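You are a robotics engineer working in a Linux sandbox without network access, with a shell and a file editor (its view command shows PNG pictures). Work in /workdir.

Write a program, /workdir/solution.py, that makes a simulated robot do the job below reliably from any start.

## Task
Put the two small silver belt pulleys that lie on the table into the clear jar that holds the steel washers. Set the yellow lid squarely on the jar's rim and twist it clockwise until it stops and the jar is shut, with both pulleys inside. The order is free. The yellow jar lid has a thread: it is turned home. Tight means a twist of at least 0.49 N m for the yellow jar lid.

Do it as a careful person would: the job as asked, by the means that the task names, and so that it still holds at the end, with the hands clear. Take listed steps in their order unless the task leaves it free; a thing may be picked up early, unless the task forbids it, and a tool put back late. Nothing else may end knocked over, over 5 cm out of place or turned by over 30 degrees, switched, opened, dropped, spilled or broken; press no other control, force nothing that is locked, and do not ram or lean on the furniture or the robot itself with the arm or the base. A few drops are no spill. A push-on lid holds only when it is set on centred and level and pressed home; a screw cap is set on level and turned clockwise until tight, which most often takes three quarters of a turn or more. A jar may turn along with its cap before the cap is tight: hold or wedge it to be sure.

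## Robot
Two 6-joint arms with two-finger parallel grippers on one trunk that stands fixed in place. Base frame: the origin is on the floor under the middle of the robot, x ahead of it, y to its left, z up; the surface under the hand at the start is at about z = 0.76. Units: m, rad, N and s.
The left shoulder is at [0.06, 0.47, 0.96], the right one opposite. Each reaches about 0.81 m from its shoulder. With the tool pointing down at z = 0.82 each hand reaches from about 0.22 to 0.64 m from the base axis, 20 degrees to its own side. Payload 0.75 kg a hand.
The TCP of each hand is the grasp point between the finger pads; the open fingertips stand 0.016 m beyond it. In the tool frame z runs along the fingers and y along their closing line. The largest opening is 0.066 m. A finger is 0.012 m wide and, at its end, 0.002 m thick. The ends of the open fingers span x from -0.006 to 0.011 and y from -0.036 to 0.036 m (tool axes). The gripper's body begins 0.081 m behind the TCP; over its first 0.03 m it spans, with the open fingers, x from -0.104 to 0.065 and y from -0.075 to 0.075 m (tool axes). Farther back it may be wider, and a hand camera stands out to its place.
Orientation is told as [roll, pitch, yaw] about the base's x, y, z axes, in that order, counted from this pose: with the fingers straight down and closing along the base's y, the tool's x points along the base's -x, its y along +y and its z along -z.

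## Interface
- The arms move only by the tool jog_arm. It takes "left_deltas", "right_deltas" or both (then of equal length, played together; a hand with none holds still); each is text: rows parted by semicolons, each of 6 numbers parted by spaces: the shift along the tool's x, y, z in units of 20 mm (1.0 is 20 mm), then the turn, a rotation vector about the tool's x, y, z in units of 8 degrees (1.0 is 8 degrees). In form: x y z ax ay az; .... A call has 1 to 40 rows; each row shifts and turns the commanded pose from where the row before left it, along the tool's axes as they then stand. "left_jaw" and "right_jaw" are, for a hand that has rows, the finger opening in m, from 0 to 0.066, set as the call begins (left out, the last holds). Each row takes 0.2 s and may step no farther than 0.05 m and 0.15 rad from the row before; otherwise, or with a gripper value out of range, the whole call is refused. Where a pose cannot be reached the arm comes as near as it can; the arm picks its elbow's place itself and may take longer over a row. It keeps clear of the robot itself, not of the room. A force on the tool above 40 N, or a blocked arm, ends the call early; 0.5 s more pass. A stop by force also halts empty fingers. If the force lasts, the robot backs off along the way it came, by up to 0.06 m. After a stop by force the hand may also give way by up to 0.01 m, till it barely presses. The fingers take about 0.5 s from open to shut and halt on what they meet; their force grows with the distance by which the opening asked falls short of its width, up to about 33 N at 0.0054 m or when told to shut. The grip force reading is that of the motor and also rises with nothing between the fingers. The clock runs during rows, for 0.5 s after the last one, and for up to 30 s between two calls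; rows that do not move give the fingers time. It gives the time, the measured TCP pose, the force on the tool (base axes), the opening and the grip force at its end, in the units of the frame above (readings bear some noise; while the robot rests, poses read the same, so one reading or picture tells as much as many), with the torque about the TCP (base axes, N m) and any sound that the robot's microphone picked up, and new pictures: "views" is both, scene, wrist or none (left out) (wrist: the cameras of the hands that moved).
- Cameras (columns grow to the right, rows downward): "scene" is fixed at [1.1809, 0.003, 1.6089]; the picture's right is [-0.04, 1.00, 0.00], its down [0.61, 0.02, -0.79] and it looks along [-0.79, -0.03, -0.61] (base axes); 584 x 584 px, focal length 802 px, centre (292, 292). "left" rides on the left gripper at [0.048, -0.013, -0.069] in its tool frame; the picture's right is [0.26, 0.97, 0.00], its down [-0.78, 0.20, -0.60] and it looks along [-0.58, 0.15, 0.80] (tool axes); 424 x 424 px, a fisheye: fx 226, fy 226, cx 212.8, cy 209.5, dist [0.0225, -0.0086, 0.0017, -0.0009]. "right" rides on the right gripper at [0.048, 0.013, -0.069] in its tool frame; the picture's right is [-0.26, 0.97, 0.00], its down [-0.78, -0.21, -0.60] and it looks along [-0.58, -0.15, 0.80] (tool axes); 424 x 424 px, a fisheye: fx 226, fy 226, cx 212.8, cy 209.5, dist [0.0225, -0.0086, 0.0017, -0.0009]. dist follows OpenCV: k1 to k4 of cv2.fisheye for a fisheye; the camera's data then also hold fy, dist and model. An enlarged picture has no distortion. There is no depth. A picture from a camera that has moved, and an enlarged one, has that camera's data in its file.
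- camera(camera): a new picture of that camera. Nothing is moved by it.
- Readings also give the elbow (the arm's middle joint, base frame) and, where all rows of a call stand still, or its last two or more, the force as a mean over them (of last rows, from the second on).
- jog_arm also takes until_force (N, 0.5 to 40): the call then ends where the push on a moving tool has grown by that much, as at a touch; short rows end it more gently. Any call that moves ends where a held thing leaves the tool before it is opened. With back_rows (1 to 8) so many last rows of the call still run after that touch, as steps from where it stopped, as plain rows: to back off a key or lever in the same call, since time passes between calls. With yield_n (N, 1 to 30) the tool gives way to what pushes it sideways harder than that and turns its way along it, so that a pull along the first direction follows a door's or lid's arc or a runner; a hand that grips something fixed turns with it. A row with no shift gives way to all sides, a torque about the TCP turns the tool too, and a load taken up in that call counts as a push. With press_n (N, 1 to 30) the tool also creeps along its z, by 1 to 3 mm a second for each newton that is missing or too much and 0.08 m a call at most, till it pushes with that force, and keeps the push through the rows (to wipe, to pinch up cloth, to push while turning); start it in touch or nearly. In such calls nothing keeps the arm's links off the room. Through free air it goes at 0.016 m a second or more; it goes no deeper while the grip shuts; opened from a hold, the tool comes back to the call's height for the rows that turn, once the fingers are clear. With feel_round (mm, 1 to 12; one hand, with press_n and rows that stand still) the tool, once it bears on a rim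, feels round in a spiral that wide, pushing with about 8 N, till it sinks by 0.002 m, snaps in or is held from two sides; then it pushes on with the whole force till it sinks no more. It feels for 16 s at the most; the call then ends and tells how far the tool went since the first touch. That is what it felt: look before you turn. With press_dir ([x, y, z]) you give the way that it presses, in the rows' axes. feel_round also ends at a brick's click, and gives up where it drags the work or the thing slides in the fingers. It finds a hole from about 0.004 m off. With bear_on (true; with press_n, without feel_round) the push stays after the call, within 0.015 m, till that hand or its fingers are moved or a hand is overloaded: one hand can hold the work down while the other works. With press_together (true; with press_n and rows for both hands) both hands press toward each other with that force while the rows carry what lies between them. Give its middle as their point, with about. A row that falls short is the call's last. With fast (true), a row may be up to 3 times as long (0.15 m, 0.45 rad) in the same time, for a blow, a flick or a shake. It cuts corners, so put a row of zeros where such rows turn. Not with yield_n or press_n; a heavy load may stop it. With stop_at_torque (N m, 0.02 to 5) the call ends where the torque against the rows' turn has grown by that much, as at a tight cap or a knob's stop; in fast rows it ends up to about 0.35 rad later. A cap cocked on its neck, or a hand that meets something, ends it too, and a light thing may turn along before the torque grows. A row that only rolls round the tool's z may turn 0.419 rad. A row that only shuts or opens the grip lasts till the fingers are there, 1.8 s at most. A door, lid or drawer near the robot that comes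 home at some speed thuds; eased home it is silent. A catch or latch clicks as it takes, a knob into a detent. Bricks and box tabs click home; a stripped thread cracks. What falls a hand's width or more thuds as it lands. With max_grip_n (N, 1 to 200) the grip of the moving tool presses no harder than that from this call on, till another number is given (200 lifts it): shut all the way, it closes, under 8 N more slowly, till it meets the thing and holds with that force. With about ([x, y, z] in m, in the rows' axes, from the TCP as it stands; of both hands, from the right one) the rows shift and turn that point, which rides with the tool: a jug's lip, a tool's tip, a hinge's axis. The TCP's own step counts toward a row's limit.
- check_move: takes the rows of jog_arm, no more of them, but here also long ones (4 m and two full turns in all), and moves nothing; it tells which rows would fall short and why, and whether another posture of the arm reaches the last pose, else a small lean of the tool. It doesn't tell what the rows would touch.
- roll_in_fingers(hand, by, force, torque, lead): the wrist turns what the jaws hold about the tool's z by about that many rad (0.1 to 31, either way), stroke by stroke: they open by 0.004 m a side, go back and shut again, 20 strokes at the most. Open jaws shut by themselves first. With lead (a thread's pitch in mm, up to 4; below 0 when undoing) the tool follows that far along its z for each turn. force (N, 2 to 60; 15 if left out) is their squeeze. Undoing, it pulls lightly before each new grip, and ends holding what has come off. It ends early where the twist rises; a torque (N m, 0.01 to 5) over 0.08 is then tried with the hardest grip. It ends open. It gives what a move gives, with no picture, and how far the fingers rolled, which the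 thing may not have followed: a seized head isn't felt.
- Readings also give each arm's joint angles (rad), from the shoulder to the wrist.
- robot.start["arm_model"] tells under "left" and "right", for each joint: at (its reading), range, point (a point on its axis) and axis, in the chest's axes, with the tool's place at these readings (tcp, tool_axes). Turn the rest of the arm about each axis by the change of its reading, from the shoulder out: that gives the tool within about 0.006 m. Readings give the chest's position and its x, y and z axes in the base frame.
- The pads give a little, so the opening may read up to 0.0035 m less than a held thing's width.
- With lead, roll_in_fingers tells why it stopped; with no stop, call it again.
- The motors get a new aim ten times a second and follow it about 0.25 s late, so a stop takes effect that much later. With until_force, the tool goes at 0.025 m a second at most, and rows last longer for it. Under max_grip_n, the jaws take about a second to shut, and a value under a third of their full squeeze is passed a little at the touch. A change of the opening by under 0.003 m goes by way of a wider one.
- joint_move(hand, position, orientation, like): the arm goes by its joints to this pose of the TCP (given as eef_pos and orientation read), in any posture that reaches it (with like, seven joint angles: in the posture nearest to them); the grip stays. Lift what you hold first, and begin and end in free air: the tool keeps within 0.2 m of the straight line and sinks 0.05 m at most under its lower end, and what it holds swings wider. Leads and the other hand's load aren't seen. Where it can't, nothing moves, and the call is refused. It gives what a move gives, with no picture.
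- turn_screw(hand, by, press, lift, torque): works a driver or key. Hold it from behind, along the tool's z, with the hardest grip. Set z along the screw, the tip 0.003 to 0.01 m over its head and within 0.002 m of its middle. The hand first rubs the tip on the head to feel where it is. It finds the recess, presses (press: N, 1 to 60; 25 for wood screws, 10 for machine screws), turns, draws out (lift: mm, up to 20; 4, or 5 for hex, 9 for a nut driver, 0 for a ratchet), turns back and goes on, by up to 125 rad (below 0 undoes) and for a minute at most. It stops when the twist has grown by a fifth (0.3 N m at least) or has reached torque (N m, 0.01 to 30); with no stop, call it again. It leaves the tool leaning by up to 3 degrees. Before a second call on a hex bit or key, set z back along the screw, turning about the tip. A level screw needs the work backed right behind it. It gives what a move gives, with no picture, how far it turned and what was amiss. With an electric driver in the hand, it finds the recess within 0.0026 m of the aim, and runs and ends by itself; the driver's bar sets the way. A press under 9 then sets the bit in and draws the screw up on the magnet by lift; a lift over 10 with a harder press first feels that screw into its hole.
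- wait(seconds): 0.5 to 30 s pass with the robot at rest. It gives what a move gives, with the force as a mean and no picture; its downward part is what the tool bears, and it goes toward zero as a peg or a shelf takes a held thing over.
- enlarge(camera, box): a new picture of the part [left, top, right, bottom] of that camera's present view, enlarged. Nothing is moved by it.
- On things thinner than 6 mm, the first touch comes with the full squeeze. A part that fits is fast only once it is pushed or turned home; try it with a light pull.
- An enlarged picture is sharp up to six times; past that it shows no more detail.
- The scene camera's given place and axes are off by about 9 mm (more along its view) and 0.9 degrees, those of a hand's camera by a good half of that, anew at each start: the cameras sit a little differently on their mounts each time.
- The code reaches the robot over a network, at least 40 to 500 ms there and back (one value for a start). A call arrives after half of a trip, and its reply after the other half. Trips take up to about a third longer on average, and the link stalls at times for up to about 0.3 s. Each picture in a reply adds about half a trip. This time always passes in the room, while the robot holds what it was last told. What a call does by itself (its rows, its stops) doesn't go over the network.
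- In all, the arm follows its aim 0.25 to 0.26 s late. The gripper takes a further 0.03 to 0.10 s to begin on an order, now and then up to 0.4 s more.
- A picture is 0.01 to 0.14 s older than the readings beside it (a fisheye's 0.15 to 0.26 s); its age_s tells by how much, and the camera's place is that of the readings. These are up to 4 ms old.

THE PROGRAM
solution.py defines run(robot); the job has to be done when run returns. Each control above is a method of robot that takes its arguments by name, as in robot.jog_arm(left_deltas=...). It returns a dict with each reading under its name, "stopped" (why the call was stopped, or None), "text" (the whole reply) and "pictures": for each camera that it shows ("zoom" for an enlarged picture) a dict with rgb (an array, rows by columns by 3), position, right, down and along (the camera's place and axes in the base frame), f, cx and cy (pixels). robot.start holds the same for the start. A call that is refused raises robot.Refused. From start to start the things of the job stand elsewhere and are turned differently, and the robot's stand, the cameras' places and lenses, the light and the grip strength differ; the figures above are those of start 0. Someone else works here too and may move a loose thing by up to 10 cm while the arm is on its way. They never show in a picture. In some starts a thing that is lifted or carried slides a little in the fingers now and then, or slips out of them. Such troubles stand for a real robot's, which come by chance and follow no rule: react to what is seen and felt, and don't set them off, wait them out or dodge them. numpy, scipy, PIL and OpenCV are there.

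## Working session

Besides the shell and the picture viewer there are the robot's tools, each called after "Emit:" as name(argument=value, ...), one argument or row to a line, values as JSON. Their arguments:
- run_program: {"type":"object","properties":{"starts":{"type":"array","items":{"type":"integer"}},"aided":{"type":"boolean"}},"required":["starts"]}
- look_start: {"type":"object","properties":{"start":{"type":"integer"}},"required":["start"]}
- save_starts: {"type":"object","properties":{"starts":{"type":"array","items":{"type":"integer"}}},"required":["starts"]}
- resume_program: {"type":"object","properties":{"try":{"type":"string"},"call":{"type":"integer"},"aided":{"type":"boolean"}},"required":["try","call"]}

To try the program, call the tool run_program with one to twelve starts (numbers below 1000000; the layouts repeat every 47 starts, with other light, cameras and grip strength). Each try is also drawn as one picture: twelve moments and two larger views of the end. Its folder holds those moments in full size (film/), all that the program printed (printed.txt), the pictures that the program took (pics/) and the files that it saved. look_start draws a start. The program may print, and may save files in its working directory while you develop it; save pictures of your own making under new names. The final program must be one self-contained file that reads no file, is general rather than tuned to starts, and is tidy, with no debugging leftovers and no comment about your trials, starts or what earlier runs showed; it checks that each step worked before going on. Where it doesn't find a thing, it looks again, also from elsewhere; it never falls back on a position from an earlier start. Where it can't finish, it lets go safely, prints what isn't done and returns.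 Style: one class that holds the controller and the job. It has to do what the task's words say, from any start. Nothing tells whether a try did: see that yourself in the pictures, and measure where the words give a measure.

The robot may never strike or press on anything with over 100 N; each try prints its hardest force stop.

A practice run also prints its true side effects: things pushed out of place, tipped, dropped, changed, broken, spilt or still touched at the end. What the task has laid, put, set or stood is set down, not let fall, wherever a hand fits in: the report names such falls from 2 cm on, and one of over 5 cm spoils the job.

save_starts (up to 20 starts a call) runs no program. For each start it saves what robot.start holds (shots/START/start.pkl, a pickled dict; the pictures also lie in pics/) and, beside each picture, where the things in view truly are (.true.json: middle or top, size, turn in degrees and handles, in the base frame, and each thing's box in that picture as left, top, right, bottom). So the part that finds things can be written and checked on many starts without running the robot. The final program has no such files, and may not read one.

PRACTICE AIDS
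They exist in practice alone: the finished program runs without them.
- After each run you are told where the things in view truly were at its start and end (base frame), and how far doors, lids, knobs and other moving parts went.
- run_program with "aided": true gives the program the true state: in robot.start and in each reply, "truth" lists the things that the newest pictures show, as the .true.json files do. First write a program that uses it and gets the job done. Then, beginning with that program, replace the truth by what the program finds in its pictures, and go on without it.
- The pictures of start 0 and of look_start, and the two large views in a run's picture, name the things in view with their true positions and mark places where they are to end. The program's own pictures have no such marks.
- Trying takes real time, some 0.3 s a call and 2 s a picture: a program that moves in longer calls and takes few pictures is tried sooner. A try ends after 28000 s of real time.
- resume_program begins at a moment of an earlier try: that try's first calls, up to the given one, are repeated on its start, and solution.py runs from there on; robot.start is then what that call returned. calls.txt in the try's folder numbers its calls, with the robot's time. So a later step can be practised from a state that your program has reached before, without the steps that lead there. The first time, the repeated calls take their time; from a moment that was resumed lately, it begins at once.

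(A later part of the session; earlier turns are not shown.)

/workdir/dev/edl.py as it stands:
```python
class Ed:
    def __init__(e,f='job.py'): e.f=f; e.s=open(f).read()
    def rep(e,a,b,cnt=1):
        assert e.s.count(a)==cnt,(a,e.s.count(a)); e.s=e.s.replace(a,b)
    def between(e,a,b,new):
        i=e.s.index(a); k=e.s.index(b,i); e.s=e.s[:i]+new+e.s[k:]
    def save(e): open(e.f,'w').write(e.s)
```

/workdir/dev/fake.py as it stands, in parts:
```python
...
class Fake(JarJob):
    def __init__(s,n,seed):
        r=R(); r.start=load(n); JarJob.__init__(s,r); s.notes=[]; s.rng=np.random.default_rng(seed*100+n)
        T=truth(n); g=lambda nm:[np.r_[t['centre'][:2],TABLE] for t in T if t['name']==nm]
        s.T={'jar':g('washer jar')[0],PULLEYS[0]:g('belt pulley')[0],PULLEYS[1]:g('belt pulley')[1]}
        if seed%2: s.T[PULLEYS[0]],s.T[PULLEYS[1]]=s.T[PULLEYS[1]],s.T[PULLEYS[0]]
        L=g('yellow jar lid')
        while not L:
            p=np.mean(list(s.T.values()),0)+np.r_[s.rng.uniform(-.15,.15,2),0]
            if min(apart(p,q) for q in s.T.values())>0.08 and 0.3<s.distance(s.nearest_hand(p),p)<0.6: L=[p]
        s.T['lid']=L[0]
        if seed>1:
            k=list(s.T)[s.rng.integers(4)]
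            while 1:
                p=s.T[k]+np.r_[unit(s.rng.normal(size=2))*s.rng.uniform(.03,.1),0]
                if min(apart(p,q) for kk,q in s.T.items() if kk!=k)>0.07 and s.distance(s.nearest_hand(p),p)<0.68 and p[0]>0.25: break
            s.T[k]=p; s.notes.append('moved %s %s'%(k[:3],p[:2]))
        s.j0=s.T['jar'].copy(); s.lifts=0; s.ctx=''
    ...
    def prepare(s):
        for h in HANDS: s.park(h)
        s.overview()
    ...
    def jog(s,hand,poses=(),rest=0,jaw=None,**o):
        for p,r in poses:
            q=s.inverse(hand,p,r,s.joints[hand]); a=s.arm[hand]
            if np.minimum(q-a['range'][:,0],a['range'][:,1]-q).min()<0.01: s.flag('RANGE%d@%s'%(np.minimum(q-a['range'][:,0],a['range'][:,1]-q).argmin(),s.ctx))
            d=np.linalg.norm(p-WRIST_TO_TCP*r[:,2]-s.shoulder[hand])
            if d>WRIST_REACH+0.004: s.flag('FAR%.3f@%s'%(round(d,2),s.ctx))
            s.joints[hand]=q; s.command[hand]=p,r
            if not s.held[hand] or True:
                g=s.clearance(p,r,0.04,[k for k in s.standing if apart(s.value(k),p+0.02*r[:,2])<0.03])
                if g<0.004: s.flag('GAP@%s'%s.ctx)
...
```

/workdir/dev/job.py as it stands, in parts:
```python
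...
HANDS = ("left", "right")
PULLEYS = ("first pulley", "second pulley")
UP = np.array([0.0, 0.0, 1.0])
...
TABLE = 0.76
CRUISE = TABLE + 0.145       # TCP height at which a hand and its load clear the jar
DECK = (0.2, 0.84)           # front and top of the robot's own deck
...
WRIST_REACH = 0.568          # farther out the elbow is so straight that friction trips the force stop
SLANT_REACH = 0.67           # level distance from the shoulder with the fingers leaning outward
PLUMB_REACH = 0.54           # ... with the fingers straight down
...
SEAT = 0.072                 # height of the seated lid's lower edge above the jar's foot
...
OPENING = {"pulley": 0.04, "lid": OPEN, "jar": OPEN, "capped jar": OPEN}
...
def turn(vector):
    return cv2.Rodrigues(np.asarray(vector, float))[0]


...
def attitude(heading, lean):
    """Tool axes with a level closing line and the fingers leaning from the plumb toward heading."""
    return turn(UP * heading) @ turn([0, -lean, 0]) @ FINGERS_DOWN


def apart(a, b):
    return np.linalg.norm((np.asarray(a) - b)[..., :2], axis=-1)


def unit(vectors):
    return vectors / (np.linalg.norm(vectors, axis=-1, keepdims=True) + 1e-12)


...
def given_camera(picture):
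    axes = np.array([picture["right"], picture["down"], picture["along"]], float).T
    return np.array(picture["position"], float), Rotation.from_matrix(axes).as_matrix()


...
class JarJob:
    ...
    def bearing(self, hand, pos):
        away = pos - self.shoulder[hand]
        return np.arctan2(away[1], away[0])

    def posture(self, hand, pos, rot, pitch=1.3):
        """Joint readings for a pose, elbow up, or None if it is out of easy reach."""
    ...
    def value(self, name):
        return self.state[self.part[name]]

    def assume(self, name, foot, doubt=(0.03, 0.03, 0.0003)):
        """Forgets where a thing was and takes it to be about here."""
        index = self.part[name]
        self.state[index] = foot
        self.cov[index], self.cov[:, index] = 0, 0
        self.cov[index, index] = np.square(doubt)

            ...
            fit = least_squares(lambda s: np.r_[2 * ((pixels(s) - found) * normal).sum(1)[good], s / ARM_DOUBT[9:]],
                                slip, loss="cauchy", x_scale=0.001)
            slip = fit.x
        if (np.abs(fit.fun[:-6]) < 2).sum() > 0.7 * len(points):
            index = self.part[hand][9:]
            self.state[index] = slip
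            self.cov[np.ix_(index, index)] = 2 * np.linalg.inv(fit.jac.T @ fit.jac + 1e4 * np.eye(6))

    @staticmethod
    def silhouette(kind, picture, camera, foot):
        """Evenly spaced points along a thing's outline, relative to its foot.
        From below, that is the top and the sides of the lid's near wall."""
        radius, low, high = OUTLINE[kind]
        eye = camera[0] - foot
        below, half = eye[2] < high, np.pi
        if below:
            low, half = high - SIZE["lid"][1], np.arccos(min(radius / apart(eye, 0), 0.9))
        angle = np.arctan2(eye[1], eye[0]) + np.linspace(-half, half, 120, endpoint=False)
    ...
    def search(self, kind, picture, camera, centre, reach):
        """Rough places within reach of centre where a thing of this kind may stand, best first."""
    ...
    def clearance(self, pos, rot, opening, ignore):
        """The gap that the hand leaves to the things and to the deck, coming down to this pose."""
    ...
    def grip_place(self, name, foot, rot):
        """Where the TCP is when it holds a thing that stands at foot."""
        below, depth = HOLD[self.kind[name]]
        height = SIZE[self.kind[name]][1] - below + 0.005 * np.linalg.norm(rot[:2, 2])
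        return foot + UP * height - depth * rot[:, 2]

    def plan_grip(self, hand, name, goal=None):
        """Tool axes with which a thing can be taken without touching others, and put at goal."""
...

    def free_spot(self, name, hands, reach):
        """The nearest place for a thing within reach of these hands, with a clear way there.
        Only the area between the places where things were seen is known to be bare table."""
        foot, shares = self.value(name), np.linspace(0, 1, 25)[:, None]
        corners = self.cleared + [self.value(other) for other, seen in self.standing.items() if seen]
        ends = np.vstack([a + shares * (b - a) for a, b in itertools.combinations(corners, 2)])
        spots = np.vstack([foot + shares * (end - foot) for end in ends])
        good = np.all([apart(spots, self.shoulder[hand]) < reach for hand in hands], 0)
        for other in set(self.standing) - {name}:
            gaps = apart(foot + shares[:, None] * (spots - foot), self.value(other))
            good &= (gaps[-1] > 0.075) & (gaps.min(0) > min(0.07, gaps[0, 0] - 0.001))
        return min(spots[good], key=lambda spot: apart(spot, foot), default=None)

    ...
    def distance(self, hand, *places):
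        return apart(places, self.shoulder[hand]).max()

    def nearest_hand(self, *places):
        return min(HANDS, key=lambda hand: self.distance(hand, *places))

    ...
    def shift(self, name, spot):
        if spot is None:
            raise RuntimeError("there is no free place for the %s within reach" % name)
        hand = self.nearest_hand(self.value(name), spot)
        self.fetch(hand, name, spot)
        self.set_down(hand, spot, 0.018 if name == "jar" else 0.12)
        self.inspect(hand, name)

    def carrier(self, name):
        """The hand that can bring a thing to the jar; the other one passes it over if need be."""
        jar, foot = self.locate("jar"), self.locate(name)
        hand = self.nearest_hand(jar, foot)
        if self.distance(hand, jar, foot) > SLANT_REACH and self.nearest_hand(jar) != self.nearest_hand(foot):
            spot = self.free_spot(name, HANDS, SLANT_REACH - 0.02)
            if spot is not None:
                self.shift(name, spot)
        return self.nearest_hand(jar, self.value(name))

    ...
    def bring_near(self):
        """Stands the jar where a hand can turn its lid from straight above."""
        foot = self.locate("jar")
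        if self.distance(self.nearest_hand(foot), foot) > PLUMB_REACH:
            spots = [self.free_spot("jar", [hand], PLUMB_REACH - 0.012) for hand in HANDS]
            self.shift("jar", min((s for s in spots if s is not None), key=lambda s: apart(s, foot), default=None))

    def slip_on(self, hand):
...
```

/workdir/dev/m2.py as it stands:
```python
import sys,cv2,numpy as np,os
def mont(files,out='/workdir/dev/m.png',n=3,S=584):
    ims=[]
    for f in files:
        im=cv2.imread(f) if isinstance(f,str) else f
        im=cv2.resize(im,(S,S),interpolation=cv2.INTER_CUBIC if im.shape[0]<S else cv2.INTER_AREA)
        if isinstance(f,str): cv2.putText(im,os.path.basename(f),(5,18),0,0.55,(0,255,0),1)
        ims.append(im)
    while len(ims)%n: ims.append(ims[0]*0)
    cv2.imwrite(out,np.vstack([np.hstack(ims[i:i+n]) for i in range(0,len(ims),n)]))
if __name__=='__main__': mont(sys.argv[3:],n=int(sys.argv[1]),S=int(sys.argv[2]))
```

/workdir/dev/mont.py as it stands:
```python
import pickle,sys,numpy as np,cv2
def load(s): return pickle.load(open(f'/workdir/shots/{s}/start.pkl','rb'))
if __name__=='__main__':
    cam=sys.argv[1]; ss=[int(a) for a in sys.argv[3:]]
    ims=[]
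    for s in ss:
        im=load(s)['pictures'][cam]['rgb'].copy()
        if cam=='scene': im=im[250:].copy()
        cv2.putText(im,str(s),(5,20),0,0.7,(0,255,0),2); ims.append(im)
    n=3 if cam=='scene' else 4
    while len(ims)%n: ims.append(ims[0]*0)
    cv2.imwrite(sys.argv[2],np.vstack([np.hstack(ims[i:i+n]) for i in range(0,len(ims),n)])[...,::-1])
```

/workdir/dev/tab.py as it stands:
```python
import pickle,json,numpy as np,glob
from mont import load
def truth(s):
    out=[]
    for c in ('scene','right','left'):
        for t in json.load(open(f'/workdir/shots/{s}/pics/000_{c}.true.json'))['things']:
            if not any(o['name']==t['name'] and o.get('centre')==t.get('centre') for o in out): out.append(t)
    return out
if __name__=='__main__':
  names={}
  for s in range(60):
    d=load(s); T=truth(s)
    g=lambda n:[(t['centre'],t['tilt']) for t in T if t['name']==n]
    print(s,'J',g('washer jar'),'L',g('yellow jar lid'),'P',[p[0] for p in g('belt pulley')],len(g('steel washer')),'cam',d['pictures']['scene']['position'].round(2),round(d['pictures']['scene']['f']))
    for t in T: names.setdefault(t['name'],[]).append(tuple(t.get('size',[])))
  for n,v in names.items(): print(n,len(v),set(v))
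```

View /workdir/dev/m.png

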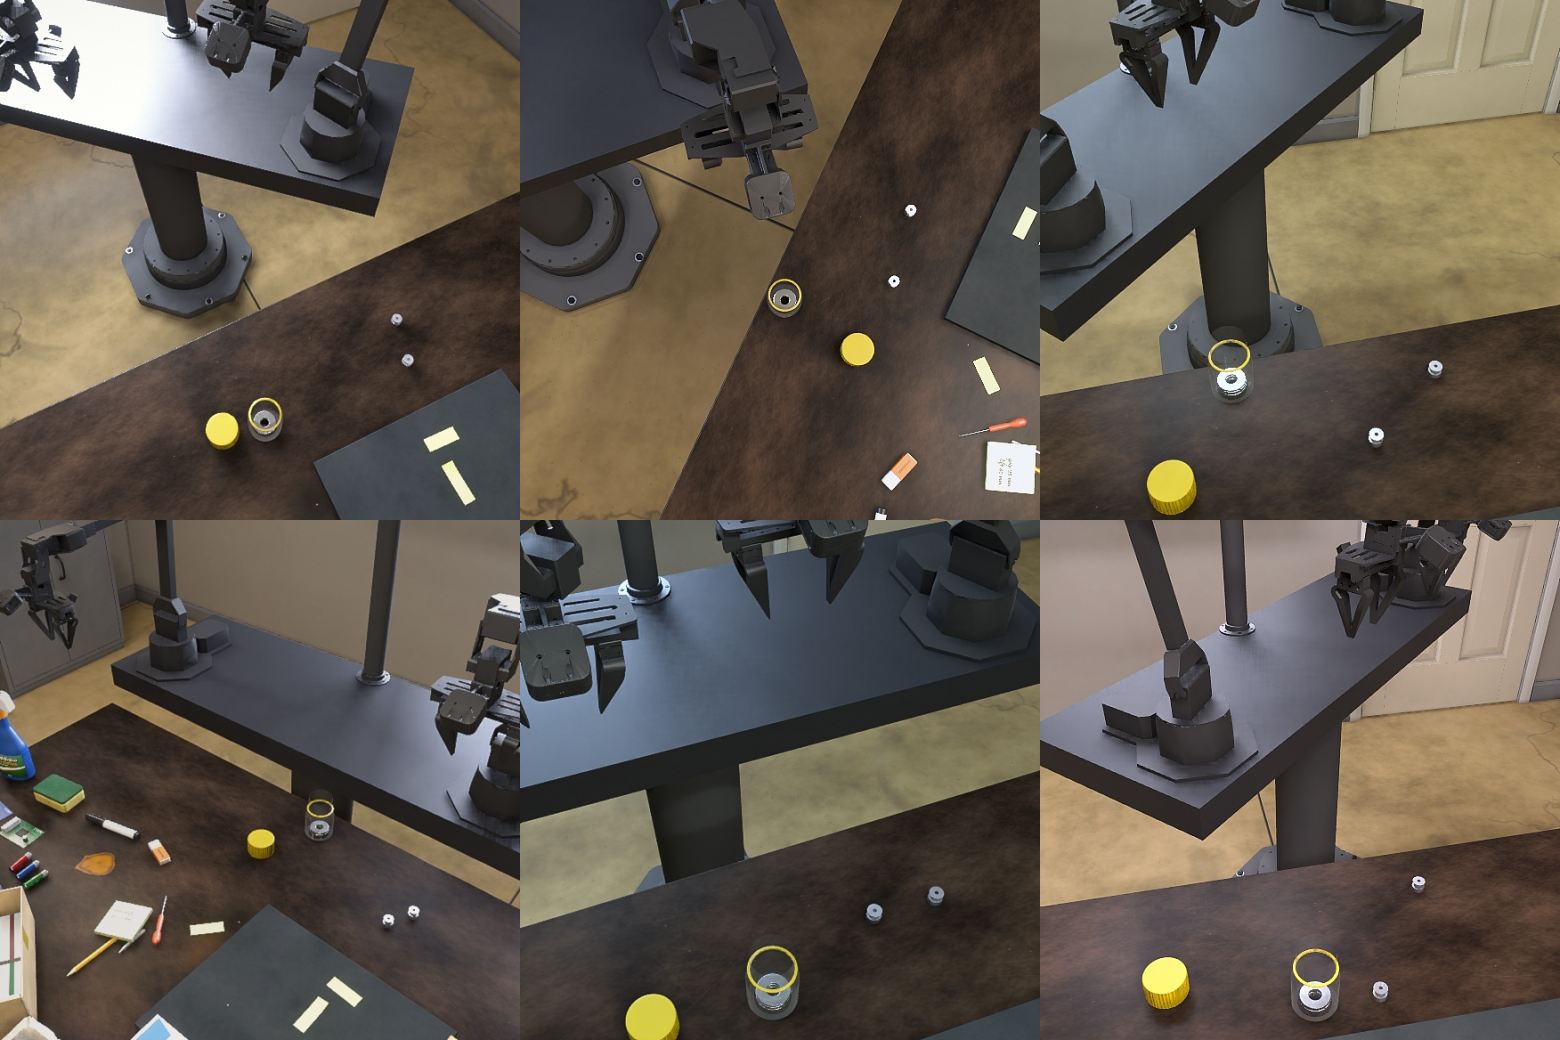

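```bash
cd /workdir/dev && head -50 z1.py | cut -c1-200; echo ------; head -40 z2.py | cut -c1-200; echo; ls ../runs; grep -l "press_n" ../runs/*/calls.txt; grep -h "press_n" ../runs/*/calls.txt | grep -o "press_n[^,}]*" | sort | uniq -c
```

```text
import pickle,numpy as np,cv2,sys
from m2 import mont
ims=[]
for s in (1,2,3,5,7,8,14,22):
    log=pickle.load(open(f'../runs/013_start{s}/log.pkl','rb'))
    idx=[i for i,(n,k,o) in enumerate(log) if n=='enlarge']
    pick=[]
    for w in ('jar','lid','p'):
        c=[i for i in idx if log[i][1]['what'][0]==w]; pick.append(c[1])
    pick.append(c[-1])
    ims.append(list(log[pick[0]-1][2]['pictures'].values())[0]['rgb'][...,::-1])
    for i in pick: ims.append(log[i][2]['pictures']['zoom']['rgb'][...,::-1]); print(ims[-1].shape,end='')
mont(ims[:20],n=5,S=380); mont(ims[20:],out='m1.png',n=5,S=380)
------
from job import *
from mont import load
from tab import truth
from m2 import mont
ims=[]
for s,n in ((0,'yellow jar lid'),(15,'yellow jar lid'),(30,'yellow jar lid'),(25,'washer jar'),(7,'belt pulley')):
    p=load(s)['pictures']['scene']
    for t in truth(s):
        if t['name']==n:
            u=project(p,given_camera(p),np.array(t['centre'])).astype(int).clip(50,534); im=p['rgb'][u[1]-50:u[1]+50,u[0]-50:u[0]+50]; y=yellowness(cv2.GaussianBlur(im,(0,0),1))
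            ims+=[im[...,::-1],np.dstack([(y>.2)*255,(y>.27)*255,(y*400).clip(0,255)]).astype(np.uint8)]; print(s,im[45,50],y[45,50])
mont(ims,n=6,S=300)

004_start4
005_start0
006_start0
006_start48
007_start0
008_start0
009_start0
010_start0
011_start0
012_start3
012_start4
012_start7
013_start1
013_start14
013_start2
013_start22
013_start3
013_start5
013_start7
013_start8
014_start1
014_start22
014_start3
015_start0
016_start1
017_start2
017_start3
018_start2
018_start3
019_start12
019_start2
019_start22
019_start3
020_start2
020_start22
021_start1
021_start2
021_start22
```

```bash
cd /workdir/runs && ls 00*/ 010_start0 011_start0 012_start3 | head -120 | tr '\n' ' '; for d in 007_start0 008_start0 009_start0 010_start0 011_start0; do echo == $d; wc -l $d/printed.txt; tail -25 $d/printed.txt | cut -c1-170; done; head -5 010_start0/calls.txt
```

```text
004_start4/: pics  005_start0/: calls.txt film film.png log.pkl pics printed.txt solution.py  006_start0/: calls.txt data.pkl film film.png log.pkl pics printed.txt solution.py  006_start48/: calls.txt data.pkl film film.png log.pkl pics printed.txt solution.py  007_start0/: calls.txt film film.png log.pkl pics printed.txt solution.py  008_start0/: calls.txt film film.png log.pkl pics printed.txt solution.py  009_start0/: calls.txt film film.png log.pkl pics printed.txt solution.py  010_start0: calls.txt film film.png log.pkl pics printed.txt solution.py  011_start0: calls.txt film film.png log.pkl pics printed.txt solution.py  012_start3: calls.txt film film.png log.pkl pics printed.txt solution.py == 007_start0
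91 007_start0/printed.txt
38 mv err [-0.9 -0.1 -4.1] t 37.2 [0.4821, -0.1281, 0.9119] [0.003, 0.01, 0.679] F [-2.8, -2.4, -11.2] T [0.17, -0.3, -0.03] o 0.0161 0.0 None
       belt pulley [0.388, 0.098, 0.768] yaw -167.0 tilt 0
       washer jar [0.484, -0.132, 0.865] yaw -7.0 tilt 1
       belt pulley [0.489, -0.129, 0.898] yaw 57.0 tilt 2
       yellow jar lid [0.41, -0.17, 0.775] yaw -90.0 tilt 0
40 mv err [-0.3 -0.2 -2.7] t 39.4 [0.4097, -0.1702, 0.9173] [-0.002, 0.002, 0.712] F [11.0, 7.7, -4.7] T [0.15, -0.11, 0.02] o 0.0166 0.1 None
41 mv err [ 3.7  3.9 66.1] t 41.0 [0.4137, -0.1661, 0.8861] [0.002, -0.045, 0.707] F [-8.7, -8.0, 0.0] T [0.11, -0.39, -0.02] o 0.0166 0.1 stopped in row 5 (right hand): 
    ## ['stops so far: 1, the hardest at 48 N', 'stopped in row 5 (right hand): the force on the tool passed its limit at 48 N (the readings are from after the stop); the
42 mv err [15.5 13.3 97.6] t 42.6 [0.4255, -0.1567, 0.8846] [-0.002, -0.122, 0.714] F [7.0, 6.4, 27.2] T [-0.16, 0.28, -0.01] o 0.013 0.1 None
    ## ['stops so far: 1, the hardest at 48 N']
       belt pulley [0.388, 0.098, 0.768] yaw -167.0 tilt 0
       washer jar [0.418, -0.168, 0.84] yaw -5.0 tilt 8
       belt pulley [0.418, -0.157, 0.814] yaw -36.0 tilt 98
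       yellow jar lid [0.41, -0.17, 0.775] yaw -90.0 tilt 0
44  t 49.1 [0.4226, -0.1601, 0.8734] [-0.002, -0.099, 0.712] F [4.6, 3.7, 18.8] T [-0.1, 0.15, -0.03] o 0.0009 0.1 None
       belt pulley [0.388, 0.098, 0.768] yaw -167.0 tilt 0
       washer jar [0.418, -0.169, 0.839] yaw -2.0 tilt 6
       belt pulley [0.422, -0.156, 0.814] yaw -24.0 tilt 95
       yellow jar lid [0.41, -0.17, 0.775] yaw -90.0 tilt 0
46 mv err [ 2.7  5.2 72.4] t 51.3 [0.4127, -0.1648, 0.9724] [0.0, -0.063, 0.714] F [-2.0, -1.6, -9.1] T [0.17, -0.27, 0.08] o 0.0 26.2 None
    ## ['stops so far: 1, the hardest at 48 N']
       belt pulley [0.388, 0.098, 0.768] yaw -167.0 tilt 0
       washer jar [0.414, -0.172, 0.838] yaw -4.0 tilt 0
       belt pulley [0.42, -0.158, 0.814] yaw -23.0 tilt 90
       yellow jar lid [0.41, -0.17, 0.775] yaw -90.0 tilt 0
== 008_start0
93 008_start0/printed.txt
       yellow jar lid [0.482, -0.128, 0.875] yaw 52.0 tilt 4
38 mv err [-0.7  1.2  0.6] t 50.0 [0.4836, -0.1233, 0.8846] [-0.002, -0.004, -3.101] F [16.0, 13.4, -0.3] T [-0.09, 0.02, 0.04] o 0.0507 32.2 None
       washer jar [0.483, -0.128, 0.808] yaw -6.0 tilt 0
       yellow jar lid [0.482, -0.127, 0.875] yaw 52.0 tilt 4
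40 mv err [0.6 0.9 2.8] t 51.1 [0.4849, -0.1236, 0.8828] [-0.004, 0.004, -3.105] F [19.2, 16.2, 1.2] T [-0.12, 0.34, -0.01] o 0.0507 32.2 None
       washer jar [0.483, -0.128, 0.808] yaw -6.0 tilt 0
       yellow jar lid [0.483, -0.127, 0.873] yaw 51.0 tilt 4
42 mv err [-0.5 -1.  -1.7] t 52.2 [0.4838, -0.1255, 0.8743] [0.002, 0.0, -3.105] F [4.9, 5.8, 5.9] T [-0.28, 0.18, -0.04] o 0.0507 32.8 None
       washer jar [0.483, -0.129, 0.808] yaw -6.0 tilt 1
       yellow jar lid [0.482, -0.129, 0.864] yaw 51.0 tilt 4
44 mv err [-0.9  0.4 -3.2] t 53.2 [0.4834, -0.1241, 0.8688] [0.002, -0.002, -3.103] F [6.9, 4.8, 4.7] T [-0.27, 0.18, -0.01] o 0.0507 32.2 None
       washer jar [0.482, -0.128, 0.808] yaw -6.0 tilt 1
       yellow jar lid [0.481, -0.128, 0.859] yaw 52.0 tilt 4
46 mv err [-1.  -0.4 -3.7] t 54.3 [0.4833, -0.1249, 0.8643] [0.002, -0.009, -3.104] F [-0.4, 1.0, 5.5] T [-0.31, 0.22, -0.01] o 0.0507 32.4 None
       washer jar [0.482, -0.129, 0.808] yaw -6.0 tilt 1
       yellow jar lid [0.481, -0.129, 0.855] yaw 52.0 tilt 4
48 mv err [-0.8 -0.2 -2.9] t 55.4 [0.4835, -0.1247, 0.8611] [0.002, -0.007, -3.104] F [6.1, 4.0, 5.6] T [-0.11, 0.31, 0.03] o 0.0507 32.4 None
       washer jar [0.482, -0.129, 0.808] yaw -6.0 tilt 1
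       yellow jar lid [0.481, -0.129, 0.851] yaw 52.0 tilt 4
50 mv err [-0.4 -0.1 -0.2] t 56.5 [0.4839, -0.1246, 0.8598] [0.003, -0.002, -3.103] F [18.8, 14.3, -2.7] T [0.02, 0.12, 0.03] o 0.0507 31.9 None
       washer jar [0.483, -0.128, 0.808] yaw -6.0 tilt 0
       yellow jar lid [0.482, -0.128, 0.85] yaw 52.0 tilt 4
52 mv err [0.5 1.8 2.1] t 57.5 [0.4848, -0.1227, 0.8581] [-0.006, 0.005, -3.1] F [7.1, 5.7, 10.1] T [-0.16, 0.12, -0.02] o 0.0511 32.1 None
       washer jar [0.482, -0.129, 0.809] yaw -7.0 tilt 3
       yellow jar lid [0.483, -0.126, 0.848] yaw 52.0 tilt 3
== 009_start0
50 009_start0/printed.txt
       yellow jar lid [0.486, -0.121, 0.846] yaw -70.0 tilt 1
19  t 75.9 [0.483, -0.1191, 0.8497] [-0.009, -0.044, 0.981] F [-11.5, -8.7, 27.3] T [-0.14, 0.34, 0.14] o 0.051 31.6 None
       washer jar [0.487, -0.121, 0.808] yaw -26.0 tilt 1
       yellow jar lid [0.487, -0.12, 0.846] yaw -94.0 tilt 1
21  t 77.5 [0.4846, -0.1166, 0.8491] [0.012, -0.058, 0.562] F [2.2, 3.9, 30.7] T [-0.09, 0.04, 0.2] o 0.0511 32.0 None
       washer jar [0.488, -0.119, 0.808] yaw -26.0 tilt 2
       yellow jar lid [0.489, -0.118, 0.846] yaw -119.0 tilt 2
23  t 79.0 [0.4847, -0.1162, 0.8483] [0.035, -0.05, 0.145] F [-3.2, -0.6, 31.2] T [-0.19, 0.11, 0.12] o 0.051 30.4 None
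       washer jar [0.489, -0.119, 0.808] yaw -27.0 tilt 1
       yellow jar lid [0.489, -0.119, 0.846] yaw -143.0 tilt 1
25  t 80.6 [0.4846, -0.1154, 0.8473] [0.053, -0.035, -0.278] F [-0.6, 0.0, 30.3] T [-0.43, 0.12, 0.11] o 0.051 31.3 None
       washer jar [0.489, -0.119, 0.808] yaw -29.0 tilt 1
       yellow jar lid [0.489, -0.119, 0.845] yaw -168.0 tilt 1
27  t 82.1 [0.4845, -0.1153, 0.8466] [0.063, -0.01, -0.693] F [-7.8, -5.0, 28.4] T [-0.68, 0.42, 0.16] o 0.0514 31.3 None
       washer jar [0.489, -0.119, 0.808] yaw -30.0 tilt 0
       yellow jar lid [0.489, -0.119, 0.845] yaw 168.0 tilt 0
29  t 83.6 [0.4848, -0.115, 0.8461] [0.063, 0.016, -1.101] F [-14.7, -11.3, 26.7] T [-0.48, 0.48, 0.18] o 0.0514 31.4 None
       washer jar [0.489, -0.119, 0.808] yaw -31.0 tilt 1
       yellow jar lid [0.489, -0.12, 0.845] yaw 145.0 tilt 1
31  t 85.1 [0.4879, -0.1165, 0.8451] [0.059, 0.04, -1.515] F [-5.2, -3.9, 31.6] T [-0.29, 0.44, 0.35] o 0.0515 31.9 None
       washer jar [0.491, -0.121, 0.808] yaw -51.0 tilt 0
       yellow jar lid [0.491, -0.121, 0.845] yaw 121.0 tilt 0
33  t 86.5 [0.4882, -0.1167, 0.8449] [0.038, 0.061, -1.934] F [-4.3, -3.9, 29.6] T [-0.33, 0.28, 0.29] o 0.0515 31.6 None
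       washer jar [0.491, -0.121, 0.808] yaw -75.0 tilt 0
       yellow jar lid [0.491, -0.121, 0.845] yaw 97.0 tilt 0
== 010_start0
92 010_start0/printed.txt
38  t 131.0 [0.5064, -0.1082, 0.8464] [-0.148, -0.136, 1.496] F [2.5, 2.6, 2.6] T [-0.19, 0.38, 0.03] o 0.0536 32.8 stopped in row 3 (right hand): the force on the tool p
    ## ['stops so far: 1, the hardest at 40 N', 'stopped in row 3 (right hand): the force on the tool passed its limit at 40 N (the readings are from after the stop); the
39  t 132.6 [0.5064, -0.1082, 0.8465] [-0.148, -0.136, 1.496] F [3.3, 2.8, 2.1] T [-0.16, 0.37, -0.03] o 0.0536 32.9 None
time: 132.6
left_eef_pos: [0.3499, 0.4001, 1.0448]
left_orientation: [0.002, 0.017, 0.0]
left_wrist_force: [0.9, 0.9, -0.5]
left_mean force: [0.57, -0.13, -0.21]
left_wrist_torque: [0.02, 0.02, 0.01]
left_opening: 0.0659
left_gripper_force: 0.0
left_joint angles: [0.234, -0.187, 0.0, 1.829, 0.003, 1.518, 0.234]
left_elbow: [0.0629, 0.4703, 1.2662]
right_eef_pos: [0.5064, -0.1082, 0.8465]
right_orientation: [-0.148, -0.136, 1.496]
right_wrist_force: [3.3, 2.8, 2.1]
right_mean force: [2.71, 2.05, 2.47]
right_wrist_torque: [-0.16, 0.37, -0.03]
right_opening: 0.0536
right_gripper_force: 32.9
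right_joint angles: [0.682, 0.761, 0.0, 1.129, -0.005, 1.051, -0.801]
right_elbow: [0.2529, -0.3115, 1.1364]
chest position: [-0.0001, -0.0001, 0.9599]
chest axes: [[1.0, 0.0, 0.0], [0.0, 1.0, 0.0], [0.0, 0.0, 1.0]]
stops so far: 1, the hardest at 40 N
== 011_start0
80 011_start0/printed.txt
       yellow jar lid [0.479, -0.121, 0.872] yaw 67.0 tilt 3
31  t 128.1 [0.4748, -0.1158, 0.8792] [0.019, 0.04, 1.169] F [-3.4, -1.7, -8.1] T [0.16, 0.11, 0.52] o 0.0509 31.9 None
31  t 128.1 [0.4728, -0.1342, 0.8279] [3.127, -1.557, 2.183] F [-1.1, 0.8, 7.5] T [0.16, 0.12, -0.52] o 0.0527 26.4 None
32  t 129.1 [0.4749, -0.1156, 0.8793] [0.019, 0.04, 1.152] F [0.9, 1.5, -5.6] T [0.04, 0.15, 0.75] o 0.0509 32.0 None
32  t 129.1 [0.4729, -0.1342, 0.8279] [3.121, -1.555, 2.192] F [-0.8, 0.7, 6.7] T [0.05, 0.14, -0.63] o 0.0525 26.4 None
33  t 130.2 [0.4748, -0.1155, 0.8793] [0.018, 0.04, 1.126] F [3.9, 5.6, -5.6] T [0.0, 0.17, 0.85] o 0.0509 32.4 None
33  t 130.2 [0.473, -0.1341, 0.8278] [3.081, -1.557, 2.23] F [-1.9, 0.3, 7.0] T [-0.04, 0.05, -0.76] o 0.0524 26.8 None
       washer jar [0.478, -0.121, 0.836] yaw -95.0 tilt 3
       yellow jar lid [0.478, -0.119, 0.872] yaw 63.0 tilt 3
35  t 131.4 [0.4748, -0.1155, 0.8793] [0.017, 0.04, 1.091] F [4.8, 5.2, -5.8] T [0.06, 0.2, 0.94] o 0.0509 31.9 None
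35  t 131.4 [0.4731, -0.134, 0.8277] [2.969, -1.555, 2.34] F [0.0, -2.3, 8.0] T [0.33, 0.35, -0.78] o 0.0523 33.0 None
36  t 132.5 [0.4748, -0.1156, 0.8792] [0.015, 0.04, 1.065] F [4.8, 5.0, -6.0] T [0.09, 0.22, 1.0] o 0.0509 32.4 None
36  t 132.5 [0.4732, -0.1339, 0.8276] [2.957, -1.555, 2.351] F [0.0, -0.7, 7.3] T [0.27, 0.34, -0.82] o 0.0523 32.4 None
37  t 133.5 [0.4748, -0.1156, 0.8792] [0.014, 0.042, 1.032] F [5.0, 5.1, -5.7] T [0.06, 0.19, 1.01] o 0.0509 32.0 None
37  t 133.5 [0.4733, -0.1337, 0.8275] [2.95, -1.555, 2.36] F [0.3, -1.3, 7.5] T [0.24, 0.25, -0.87] o 0.0523 32.1 None
       washer jar [0.478, -0.121, 0.836] yaw -96.0 tilt 3
       yellow jar lid [0.478, -0.119, 0.872] yaw 59.0 tilt 3
39  t 134.8 [0.4745, -0.1152, 0.8791] [0.014, 0.042, 0.988] F [4.3, 5.1, -5.9] T [-0.06, 0.16, 0.9] o 0.0509 32.3 None
39  t 134.8 [0.4734, -0.1335, 0.8276] [2.899, -1.555, 2.409] F [-0.1, -2.2, 6.8] T [0.24, 0.27, -0.76] o 0.0523 32.7 None
40  t 136.2 [0.4739, -0.1141, 0.8791] [0.014, 0.04, 0.944] F [15.5, 15.4, -1.8] T [-0.2, 0.29, 0.79] o 0.0509 32.1 None
40  t 136.2 [0.4734, -0.1335, 0.8275] [2.8, -1.555, 2.508] F [-0.3, -1.8, 7.8] T [0.29, 0.19, -0.64] o 0.0517 31.6 None
41  t 137.2 [0.4739, -0.1144, 0.8791] [0.011, 0.04, 0.918] F [-4.4, -2.5, -9.2] T [0.55, -0.06, 0.86] o 0.0509 31.8 None
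41  t 137.2 [0.4734, -0.1335, 0.8275] [2.827, -1.555, 2.48] F [-5.2, 5.9, 9.1] T [-0.07, 0.03, -0.71] o 0.0521 31.6 None
       washer jar [0.478, -0.119, 0.835] yaw -102.0 tilt 3
       yellow jar lid [0.478, -0.118, 0.872] yaw 53.0 tilt 3
1 2.0 s joint_move
2 3.4 s joint_move
3 5.3 s jog_arm
4 6.8 s jog_arm
5 8.4 s jog_arm
```

```bash
cd /workdir/dev && cat > ed5.py <<'EOF'
from edl import Ed
e=Ed()
e.between('    def free_spot(self','    @staticmethod\n    def other','''    def free_spot(self, name, suits):
        """A near place for a thing, with a clear way there, whose distances from the shoulders suit.
        It keeps to the area between the places where things were seen, which is surely bare table."""
        foot, shares = self.value(name), np.linspace(0, 1, 25)[:, None, None]
        spots = foot + np.mgrid[-0.25:0.25:0.005, -0.25:0.25:0.005, :1].reshape(3, -1).T
        distances = np.array([apart(spots, self.shoulder[hand]) for hand in HANDS])
        farthest = np.maximum(distances, [[self.distance(hand, foot)] for hand in HANDS]).min(0)
        good = suits(distances) & (farthest <= max(SLANT_REACH, farthest.min())) & (spots[:, 0] > DECK[0] + 0.08)
        for other in set(self.standing) - {name}:
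            gaps = apart(foot + shares * (spots - foot), self.value(other))
            good &= (gaps[-1] > 0.075) & ((gaps.min(0) > min(0.07, gaps[0, 0] - 0.001)) | (name != "jar"))
        corners = self.cleared + [self.value(other) for other, seen in self.standing.items() if seen]
        area = cv2.convexHull(np.float32([corner[:2] * 1000 for corner in corners]))
        if not good.any():
            raise RuntimeError("there is no free place for the %s within reach" % name)
        outside = -np.array([cv2.pointPolygonTest(area, spot[:2] * 1000, True) for spot in spots[good]]) / 1000
        return spots[good][np.argmin(apart(spots[good], foot) + 2 * np.maximum(outside + 0.005, 0))]

''')
e.rep('''        if spot is None:
            raise RuntimeError("there is no free place for the %s within reach" % name)
        hand = self.nearest_hand(self.value(name), spot)''','''        hand = self.nearest_hand(self.value(name), spot)''')
e.rep('''            spot = self.free_spot(name, HANDS, SLANT_REACH - 0.02)
            if spot is not None:
                self.shift(name, spot)
''','''            self.shift(name, self.free_spot(name, lambda distances: distances.max(0) < SLANT_REACH - 0.035))
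''')
e.rep('''            spots = [self.free_spot("jar", [hand], PLUMB_REACH - 0.012) for hand in HANDS]
            self.shift("jar", min((s for s in spots if s is not None), key=lambda s: apart(s, foot), default=None))
''','''            self.shift("jar", self.free_spot("jar", lambda distances: distances.min(0) < PLUMB_REACH - 0.012))
''')
e.save()
e=Ed('fake.py')
e.between("        while not L:","        s.T['lid']","""        if not L:
            p=r.start['pictures']['scene']; c=given_camera(p); J=s.search('jar',p,c,s.T['jar'],0.08)
            L=[s.search('lid',p,c,s.T['jar'],0.4)[0]+(s.T['jar']-J[0] if J else 0)]; s.notes.append('L%s'%L[0][:2])
""")
e.rep("d>WRIST_REACH+0.004","d>WRIST_REACH+0.008")
e.save()
EOF
python3 ed5.py; python3 fake.py 0 all | grep -E "cm|@|Trou|L\[" ; (python3 fake.py 1,2,3 err > a.txt &  python3 fake.py 4,5,6 err > b.txt; wait); cat a.txt b.txt | cut -c1-230
```

```text
0 0 r:fir30 r:sec0 r:jar5 (6cm) r:lid5 r:jar0 q6 1.8 r:jar5 (6cm) 
0 2 l:fir0 l:sec5 l:jar20 (8cm) l:lid35 l:jar0 q6 -1.4 l:jar20 (8cm) 
0 4 L[0.692 0.454] l:fir0 l:sec10 l:lid25 l:jar0 q6 -1.4 
0 5 l:fir0 r:sec5 r:jar20 (9cm) r:lid5 r:jar0 q6 1.8 r:jar20 (9cm) 
0 6 l:fir0 l:sec15 l:jar5 (3cm) r:lid10 l:jar0 q6 -1.4 
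0 7 L[ 0.381 -0.763] r:fir0 r:sec10 r:lid0 r:jar0 q6 1.8 
0 8 L[0.691 0.453] l:fir0 l:sec0 l:jar15 (8cm) l:lid25 l:jar0 q6 -1.4 l:jar20 (8cm) 
0 11 L[0.622 0.527] l:fir0 l:sec0 l:lid10 l:jar0 q6 -1.4 
0 12 l:fir5 r:fir25 l:sec0 r:sec25 r:jar10 (4cm) r:lid5 r:jar0 q6 1.8 r:jar10 (4cm) 
0 13 l:fir0 l:sec5 l:jar5 (2cm) r:lid20 l:jar0 q6 -1.4 
0 14 L[0.69  0.453] l:fir0 l:sec10 l:jar5 (5cm) l:lid25 GAP@fetch GAP@look_from_above l:jar0 q6 -1.4 l:jar5 (5cm) 
0 17 l:fir0 r:sec0 r:jar15 (6cm) r:lid5 r:jar0 q6 1.8 r:jar15 (6cm) 
0 18 l:fir0 l:sec10 l:jar20 (9cm) r:lid25 l:jar0 q6 -1.4 l:jar20 (9cm) 
0 19 L[0.622 0.521] l:fir0 l:sec0 l:lid25 l:jar0 q6 -1.4 
0 20 l:fir0 l:sec0 r:jar15 (5cm) r:lid0 r:jar0 q6 1.8 r:jar15 (5cm) 
0 21 L[0.694 0.454] l:fir0 l:sec0 l:lid25 l:jar0 q6 -1.4 
0 22 L[ 0.452 -0.695] r:fir10 r:sec15 r:lid0 r:jar0 q6 1.8 
0 24 L[0.413 0.132] l:fir0 l:sec0 l:lid0 l:jar0 q6 -1.4 
0 25 L[0.689 0.464] l:fir0 l:sec0 l:lid25 l:jar0 q6 -1.4 
0 27 l:fir20 r:fir30 l:sec20 r:sec30 r:jar25 (11cm) r:lid5 r:jar0 q6 1.8 r:jar25 (11cm) 
0 32 L[0.692 0.455] l:fir40 GAP@fetch GAP@look_from_above l:sec0 l:lid25 l:jar0 q6 -1.4 
0 34 l:fir15 l:sec0 r:jar20 (9cm) r:lid5 r:jar0 q6 1.8 r:jar20 (9cm) 
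0 35 L[ 0.315 -0.831] r:fir10 r:sec0 r:lid0 r:jar0 q6 1.8 
0 37 l:fir0 l:sec5 l:jar5 (4cm) r:lid30 l:jar0 q6 -1.4 l:jar5 (4cm) 
0 38 l:fir10 l:sec0 l:jar10 (4cm) r:lid20 l:jar0 q6 -1.4 l:jar10 (4cm) 
0 39 l:fir0 l:sec0 r:jar5 (3cm) r:lid0 r:jar0 q6 1.8 r:jar5 (3cm) 
0 40 r:fir25 r:sec5 r:jar10 (5cm) r:lid5 r:jar0 q6 1.8 r:jar10 (5cm) 
0 45 L[0.694 0.452] l:fir5 l:sec10 l:lid25 l:jar0 q6 -1.4 
0 46 l:fir0 l:sec0 l:jar30 (12cm) r:lid25 l:lid45 l:jar0 q6 -1.4 l:jar30 (12cm) 
1 14 L[0.69  0.453] l:fir10 l:sec0 l:jar5 (5cm) l:lid25 GAP@fetch GAP@look_from_above l:jar0 q6 -1.4 l:jar5 (5cm) 
1 32 L[0.692 0.455] l:fir0 l:sec40 GAP@fetch GAP@look_from_above l:lid25 l:jar0 q6 -1.4 
2 9 moved sec [ 0.43  -0.023] r:fir25 r:sec30 GAP@fetch GAP@look_from_above r:lid5 r:jar0 q6 1.8 
2 14 L[0.69  0.453] moved jar [0.661 0.322] l:fir0 l:sec0 l:jar25 (13cm) l:lid45 GAP@fetch GAP@look_from_above l:jar0 q6 -1.4 l:jar25 (13cm) 
2 32 L[0.692 0.455] moved sec [0.346 0.554] l:fir40 GAP@fetch GAP@look_from_above l:sec0 l:lid25 l:jar0 q6 -1.4 
2 43 moved lid [ 0.514 -0.075] l:fir15 r:sec40 GAP@fetch GAP@look_from_above r:lid20 r:jar0 q6 1.8 
2 46 moved sec [0.366 0.208] l:fir0 l:sec0 l:jar30 (12cm) r:lid25 l:lid40 GAP@fetch GAP@look_from_above l:jar0 q6 -1.4 l:jar30 (12cm) 
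3 14 L[0.69  0.453] moved fir [0.496 0.458] l:fir0 l:sec0 l:jar5 (3cm) l:lid40 GAP@fetch GAP@look_from_above l:jar0 q6 -1.4 l:jar5 (3cm) 
3 15 moved sec [0.469 0.022] r:fir30 r:sec40 GAP@fetch GAP@look_from_above r:lid5 r:jar0 q6 1.8 
3 32 L[0.692 0.455] moved fir [0.356 0.529] l:fir0 l:sec40 GAP@fetch GAP@look_from_above l:lid25 l:jar0 q6 -1.4 
4 32 L[0.692 0.455] moved lid [0.635 0.396] l:fir40 GAP@fetch GAP@look_from_above l:sec0 l:lid10 l:jar0 q6 -1.4 
5 31 moved sec [0.497 0.067] l:fir0 l:sec15 GAP@fetch GAP@look_from_above r:lid0 l:lid25 l:jar0 q6 -1.4 
5 32 L[0.692 0.455] moved lid [0.687 0.487] l:fir0 l:sec40 GAP@fetch GAP@look_from_above l:lid25 l:jar0 q6 -1.4 
5 34 moved sec [0.584 0.046] l:fir0 Trouble: the second pulley is out of the left hand's reach | Not done: the second pulley isn't in the jar; the lid isn't on the jar; the lid isn't screwed down; the lid isn't tight; the jar isn'
5 46 moved fir [0.362 0.284] l:fir0 l:sec0 l:jar30 (12cm) r:lid25 l:lid40 GAP@fetch l:jar0 q6 -1.4 l:jar30 (12cm) 
6 42 moved jar [0.4   0.105] l:fir55 GAP@fetch GAP@look_from_above l:sec0 r:lid35 l:jar0 q6 -1.4 
6 46 moved sec [0.339 0.223] l:fir0 l:sec0 l:jar30 (11cm) r:lid25 l:lid25 GAP@fetch GAP@look_from_above l:jar0 q6 -1.4 l:jar30 (11cm) 
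```

```bash
cd /workdir/dev && cat > t1.py <<'EOF'
from fake import *
j=Fake(34,5)
print(j.arm['left']['range'])
for d in (0.6,0.64,0.66,0.68,0.70,0.72,0.74):
    f=np.r_[j.shoulder['left'][:2]+d*unit(np.array([1,-.8])),TABLE]; o=[]
    for l in range(0,75,5):
        rot=attitude(j.bearing('left',f),np.radians(l)); p=j.grip_place(PULLEYS[0],f,rot)
        a=j.posture('left',p,rot); b=j.posture('left',np.r_[p[:2],CRUISE+.02],rot)
        if a is not None or b is not None: o.append('%d:%s/%s'%(l,'-' if a is None else '%.1f,%.2f'%(a[4],a[1]),'-' if b is None else '%.1f'%b[4]))
    print(d,*o)
EOF
python3 t1.py
```

```text
[[-3.054  3.054]
 [-1.815  1.222]
 [ 0.035  3.107]
 [-3.054  3.054]
 [-1.833  2.199]
 [-3.054  3.054]]
0.6 10:1.0,0.97/- 15:0.9,0.90/1.2 20:0.7,0.85/1.1 25:0.6,0.81/0.9 30:0.4,0.78/0.8 35:0.3,0.76/0.6 40:-/0.5 45:-/0.3
0.64 20:0.9,1.01/- 25:0.7,0.95/- 30:0.5,0.90/0.9 35:0.4,0.87/0.7 40:-/0.6 45:-/0.4
0.66 30:0.6,0.98/- 35:0.5,0.94/0.8 40:0.3,0.91/0.6 45:-/0.5 50:-/0.3
0.68 35:0.5,1.01/- 40:0.4,0.98/0.7 45:-/0.5 50:-/0.4
0.7 40:0.5,1.06/- 45:0.3,1.03/0.6 50:-/0.4 55:-/0.3
0.72 50:-/0.5 55:-/0.3
0.74
```

```bash
cd /workdir/dev && cat > t1.py <<'EOF'
from fake import *
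j=Fake(32,0); j.prepare(); print(j.T)
for nm in (PULLEYS[0],'lid'):
  for d in (0.045,0.06,0.07,0.08,0.09,0.1):
    o=[]
    for a in range(0,181,30):
        J=np.array([0.54,0.47,TABLE]); j.standing={'jar':True,nm:True}; j.assume('jar',J); j.assume(nm,J+turn(UP*np.radians(a))@[d,0,0])
        r=j.plan_grip('left',nm,J+SEAT*UP if nm=='lid' else None); g=j.clearance(j.grip_place(nm,j.value(nm),r),r,OPENING[j.kind[nm]],[nm])
        o.append('%3d: %4.1f/%2d'%(a,g*1000,np.degrees(np.arccos(-r[2,2]-1e-9))+.5))
    print(nm[:3],d,*o)
import itertools
m=[]
for n in range(47):
    f=Fake(n,0); m.append((round(min(apart(f.T['jar'],f.T[p]) for p in PULLEYS),3),round(apart(f.T['jar'],f.T['lid']),3),round(apart(f.T[PULLEYS[0]],f.T[PULLEYS[1]]),3),n))
for k in range(3): print([(float(x[k]),x[3]) for x in sorted(m,key=lambda x:x[k])[:8]])
EOF
python3 t1.py
```

```text
{'jar': array([0.542, 0.633, 0.76 ]), 'first pulley': array([0.578, 0.682, 0.76 ]), 'second pulley': array([0.32 , 0.596, 0.76 ]), 'lid': array([0.692, 0.455, 0.76 ])}
fir 0.045   0: -14.6/ 5  30: -3.3/20  60: 13.7/20  90: 13.4/20 120: 13.6/20 150: 14.3/20 180: 15.3/20
fir 0.06   0: -14.1/ 0  30: -0.6/ 5  60: 13.6/10  90: 15.7/15 120: 13.2/10 150: 14.1/10 180: 14.1/10
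fir 0.07   0: -11.4/ 5  30:  3.0/ 0  60: 14.1/10  90: 14.1/10 120: 14.1/10 150: 13.9/10 180: 14.1/10
fir 0.08   0: -8.3/10  30: 16.0/40  60: 14.1/10  90: 14.1/10 120: 14.1/10 150: 14.1/10 180: 14.1/10
fir 0.09   0:  7.0/55  30: 16.2/35  60: 14.1/10  90: 13.7/15 120: 14.1/10 150: 14.1/10 180: 18.3/10
fir 0.1   0:  9.1/55  30: 21.1/35  60: 14.1/10  90: 13.3/10 120: 14.1/10 150: 14.1/10 180: 18.3/10
lid 0.045   0: -11.4/ 5  30: -11.4/ 5  60: 15.5/15  90: 15.0/15 120: 13.3/10 150: 13.3/10 180: 13.3/10
lid 0.06   0: -14.1/ 0  30: -1.2/ 5  60: 12.9/ 5  90: 12.9/ 5 120: 14.1/10 150: 14.1/10 180: 12.9/ 5
lid 0.07   0: -10.0/10  30: -2.1/ 0  60: 15.0/ 5  90: 15.0/ 5 120: 15.0/ 5 150: 15.0/ 5 180: 15.0/ 5
lid 0.08   0: -5.2/10  30:  1.2/ 5  60: 15.0/ 5  90: 15.0/ 5 120: 15.0/ 5 150: 15.0/ 5 180: 15.0/ 5
lid 0.09   0: -5.4/15  30: 15.2/45  60: 15.0/ 5  90: 14.3/ 5 120: 15.0/ 5 150: 15.0/ 5 180: 15.0/ 5
lid 0.1   0: -8.0/10  30: 15.3/35  60: 10.0/ 0  90: 15.0/ 5 120: 13.7/ 5 150: 15.0/ 5 180: 17.1/ 5
[(0.057, 43), (0.061, 32), (0.063, 26), (0.068, 14), (0.073, 16), (0.08, 35), (0.082, 36), (0.088, 4)]
[(0.071, 8), (0.084, 0), (0.087, 12), (0.09, 15), (0.093, 1), (0.094, 29), (0.098, 9), (0.098, 14)]
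[(0.043, 10), (0.049, 46), (0.051, 24), (0.059, 9), (0.061, 2), (0.077, 23), (0.077, 37), (0.081, 8)]
```

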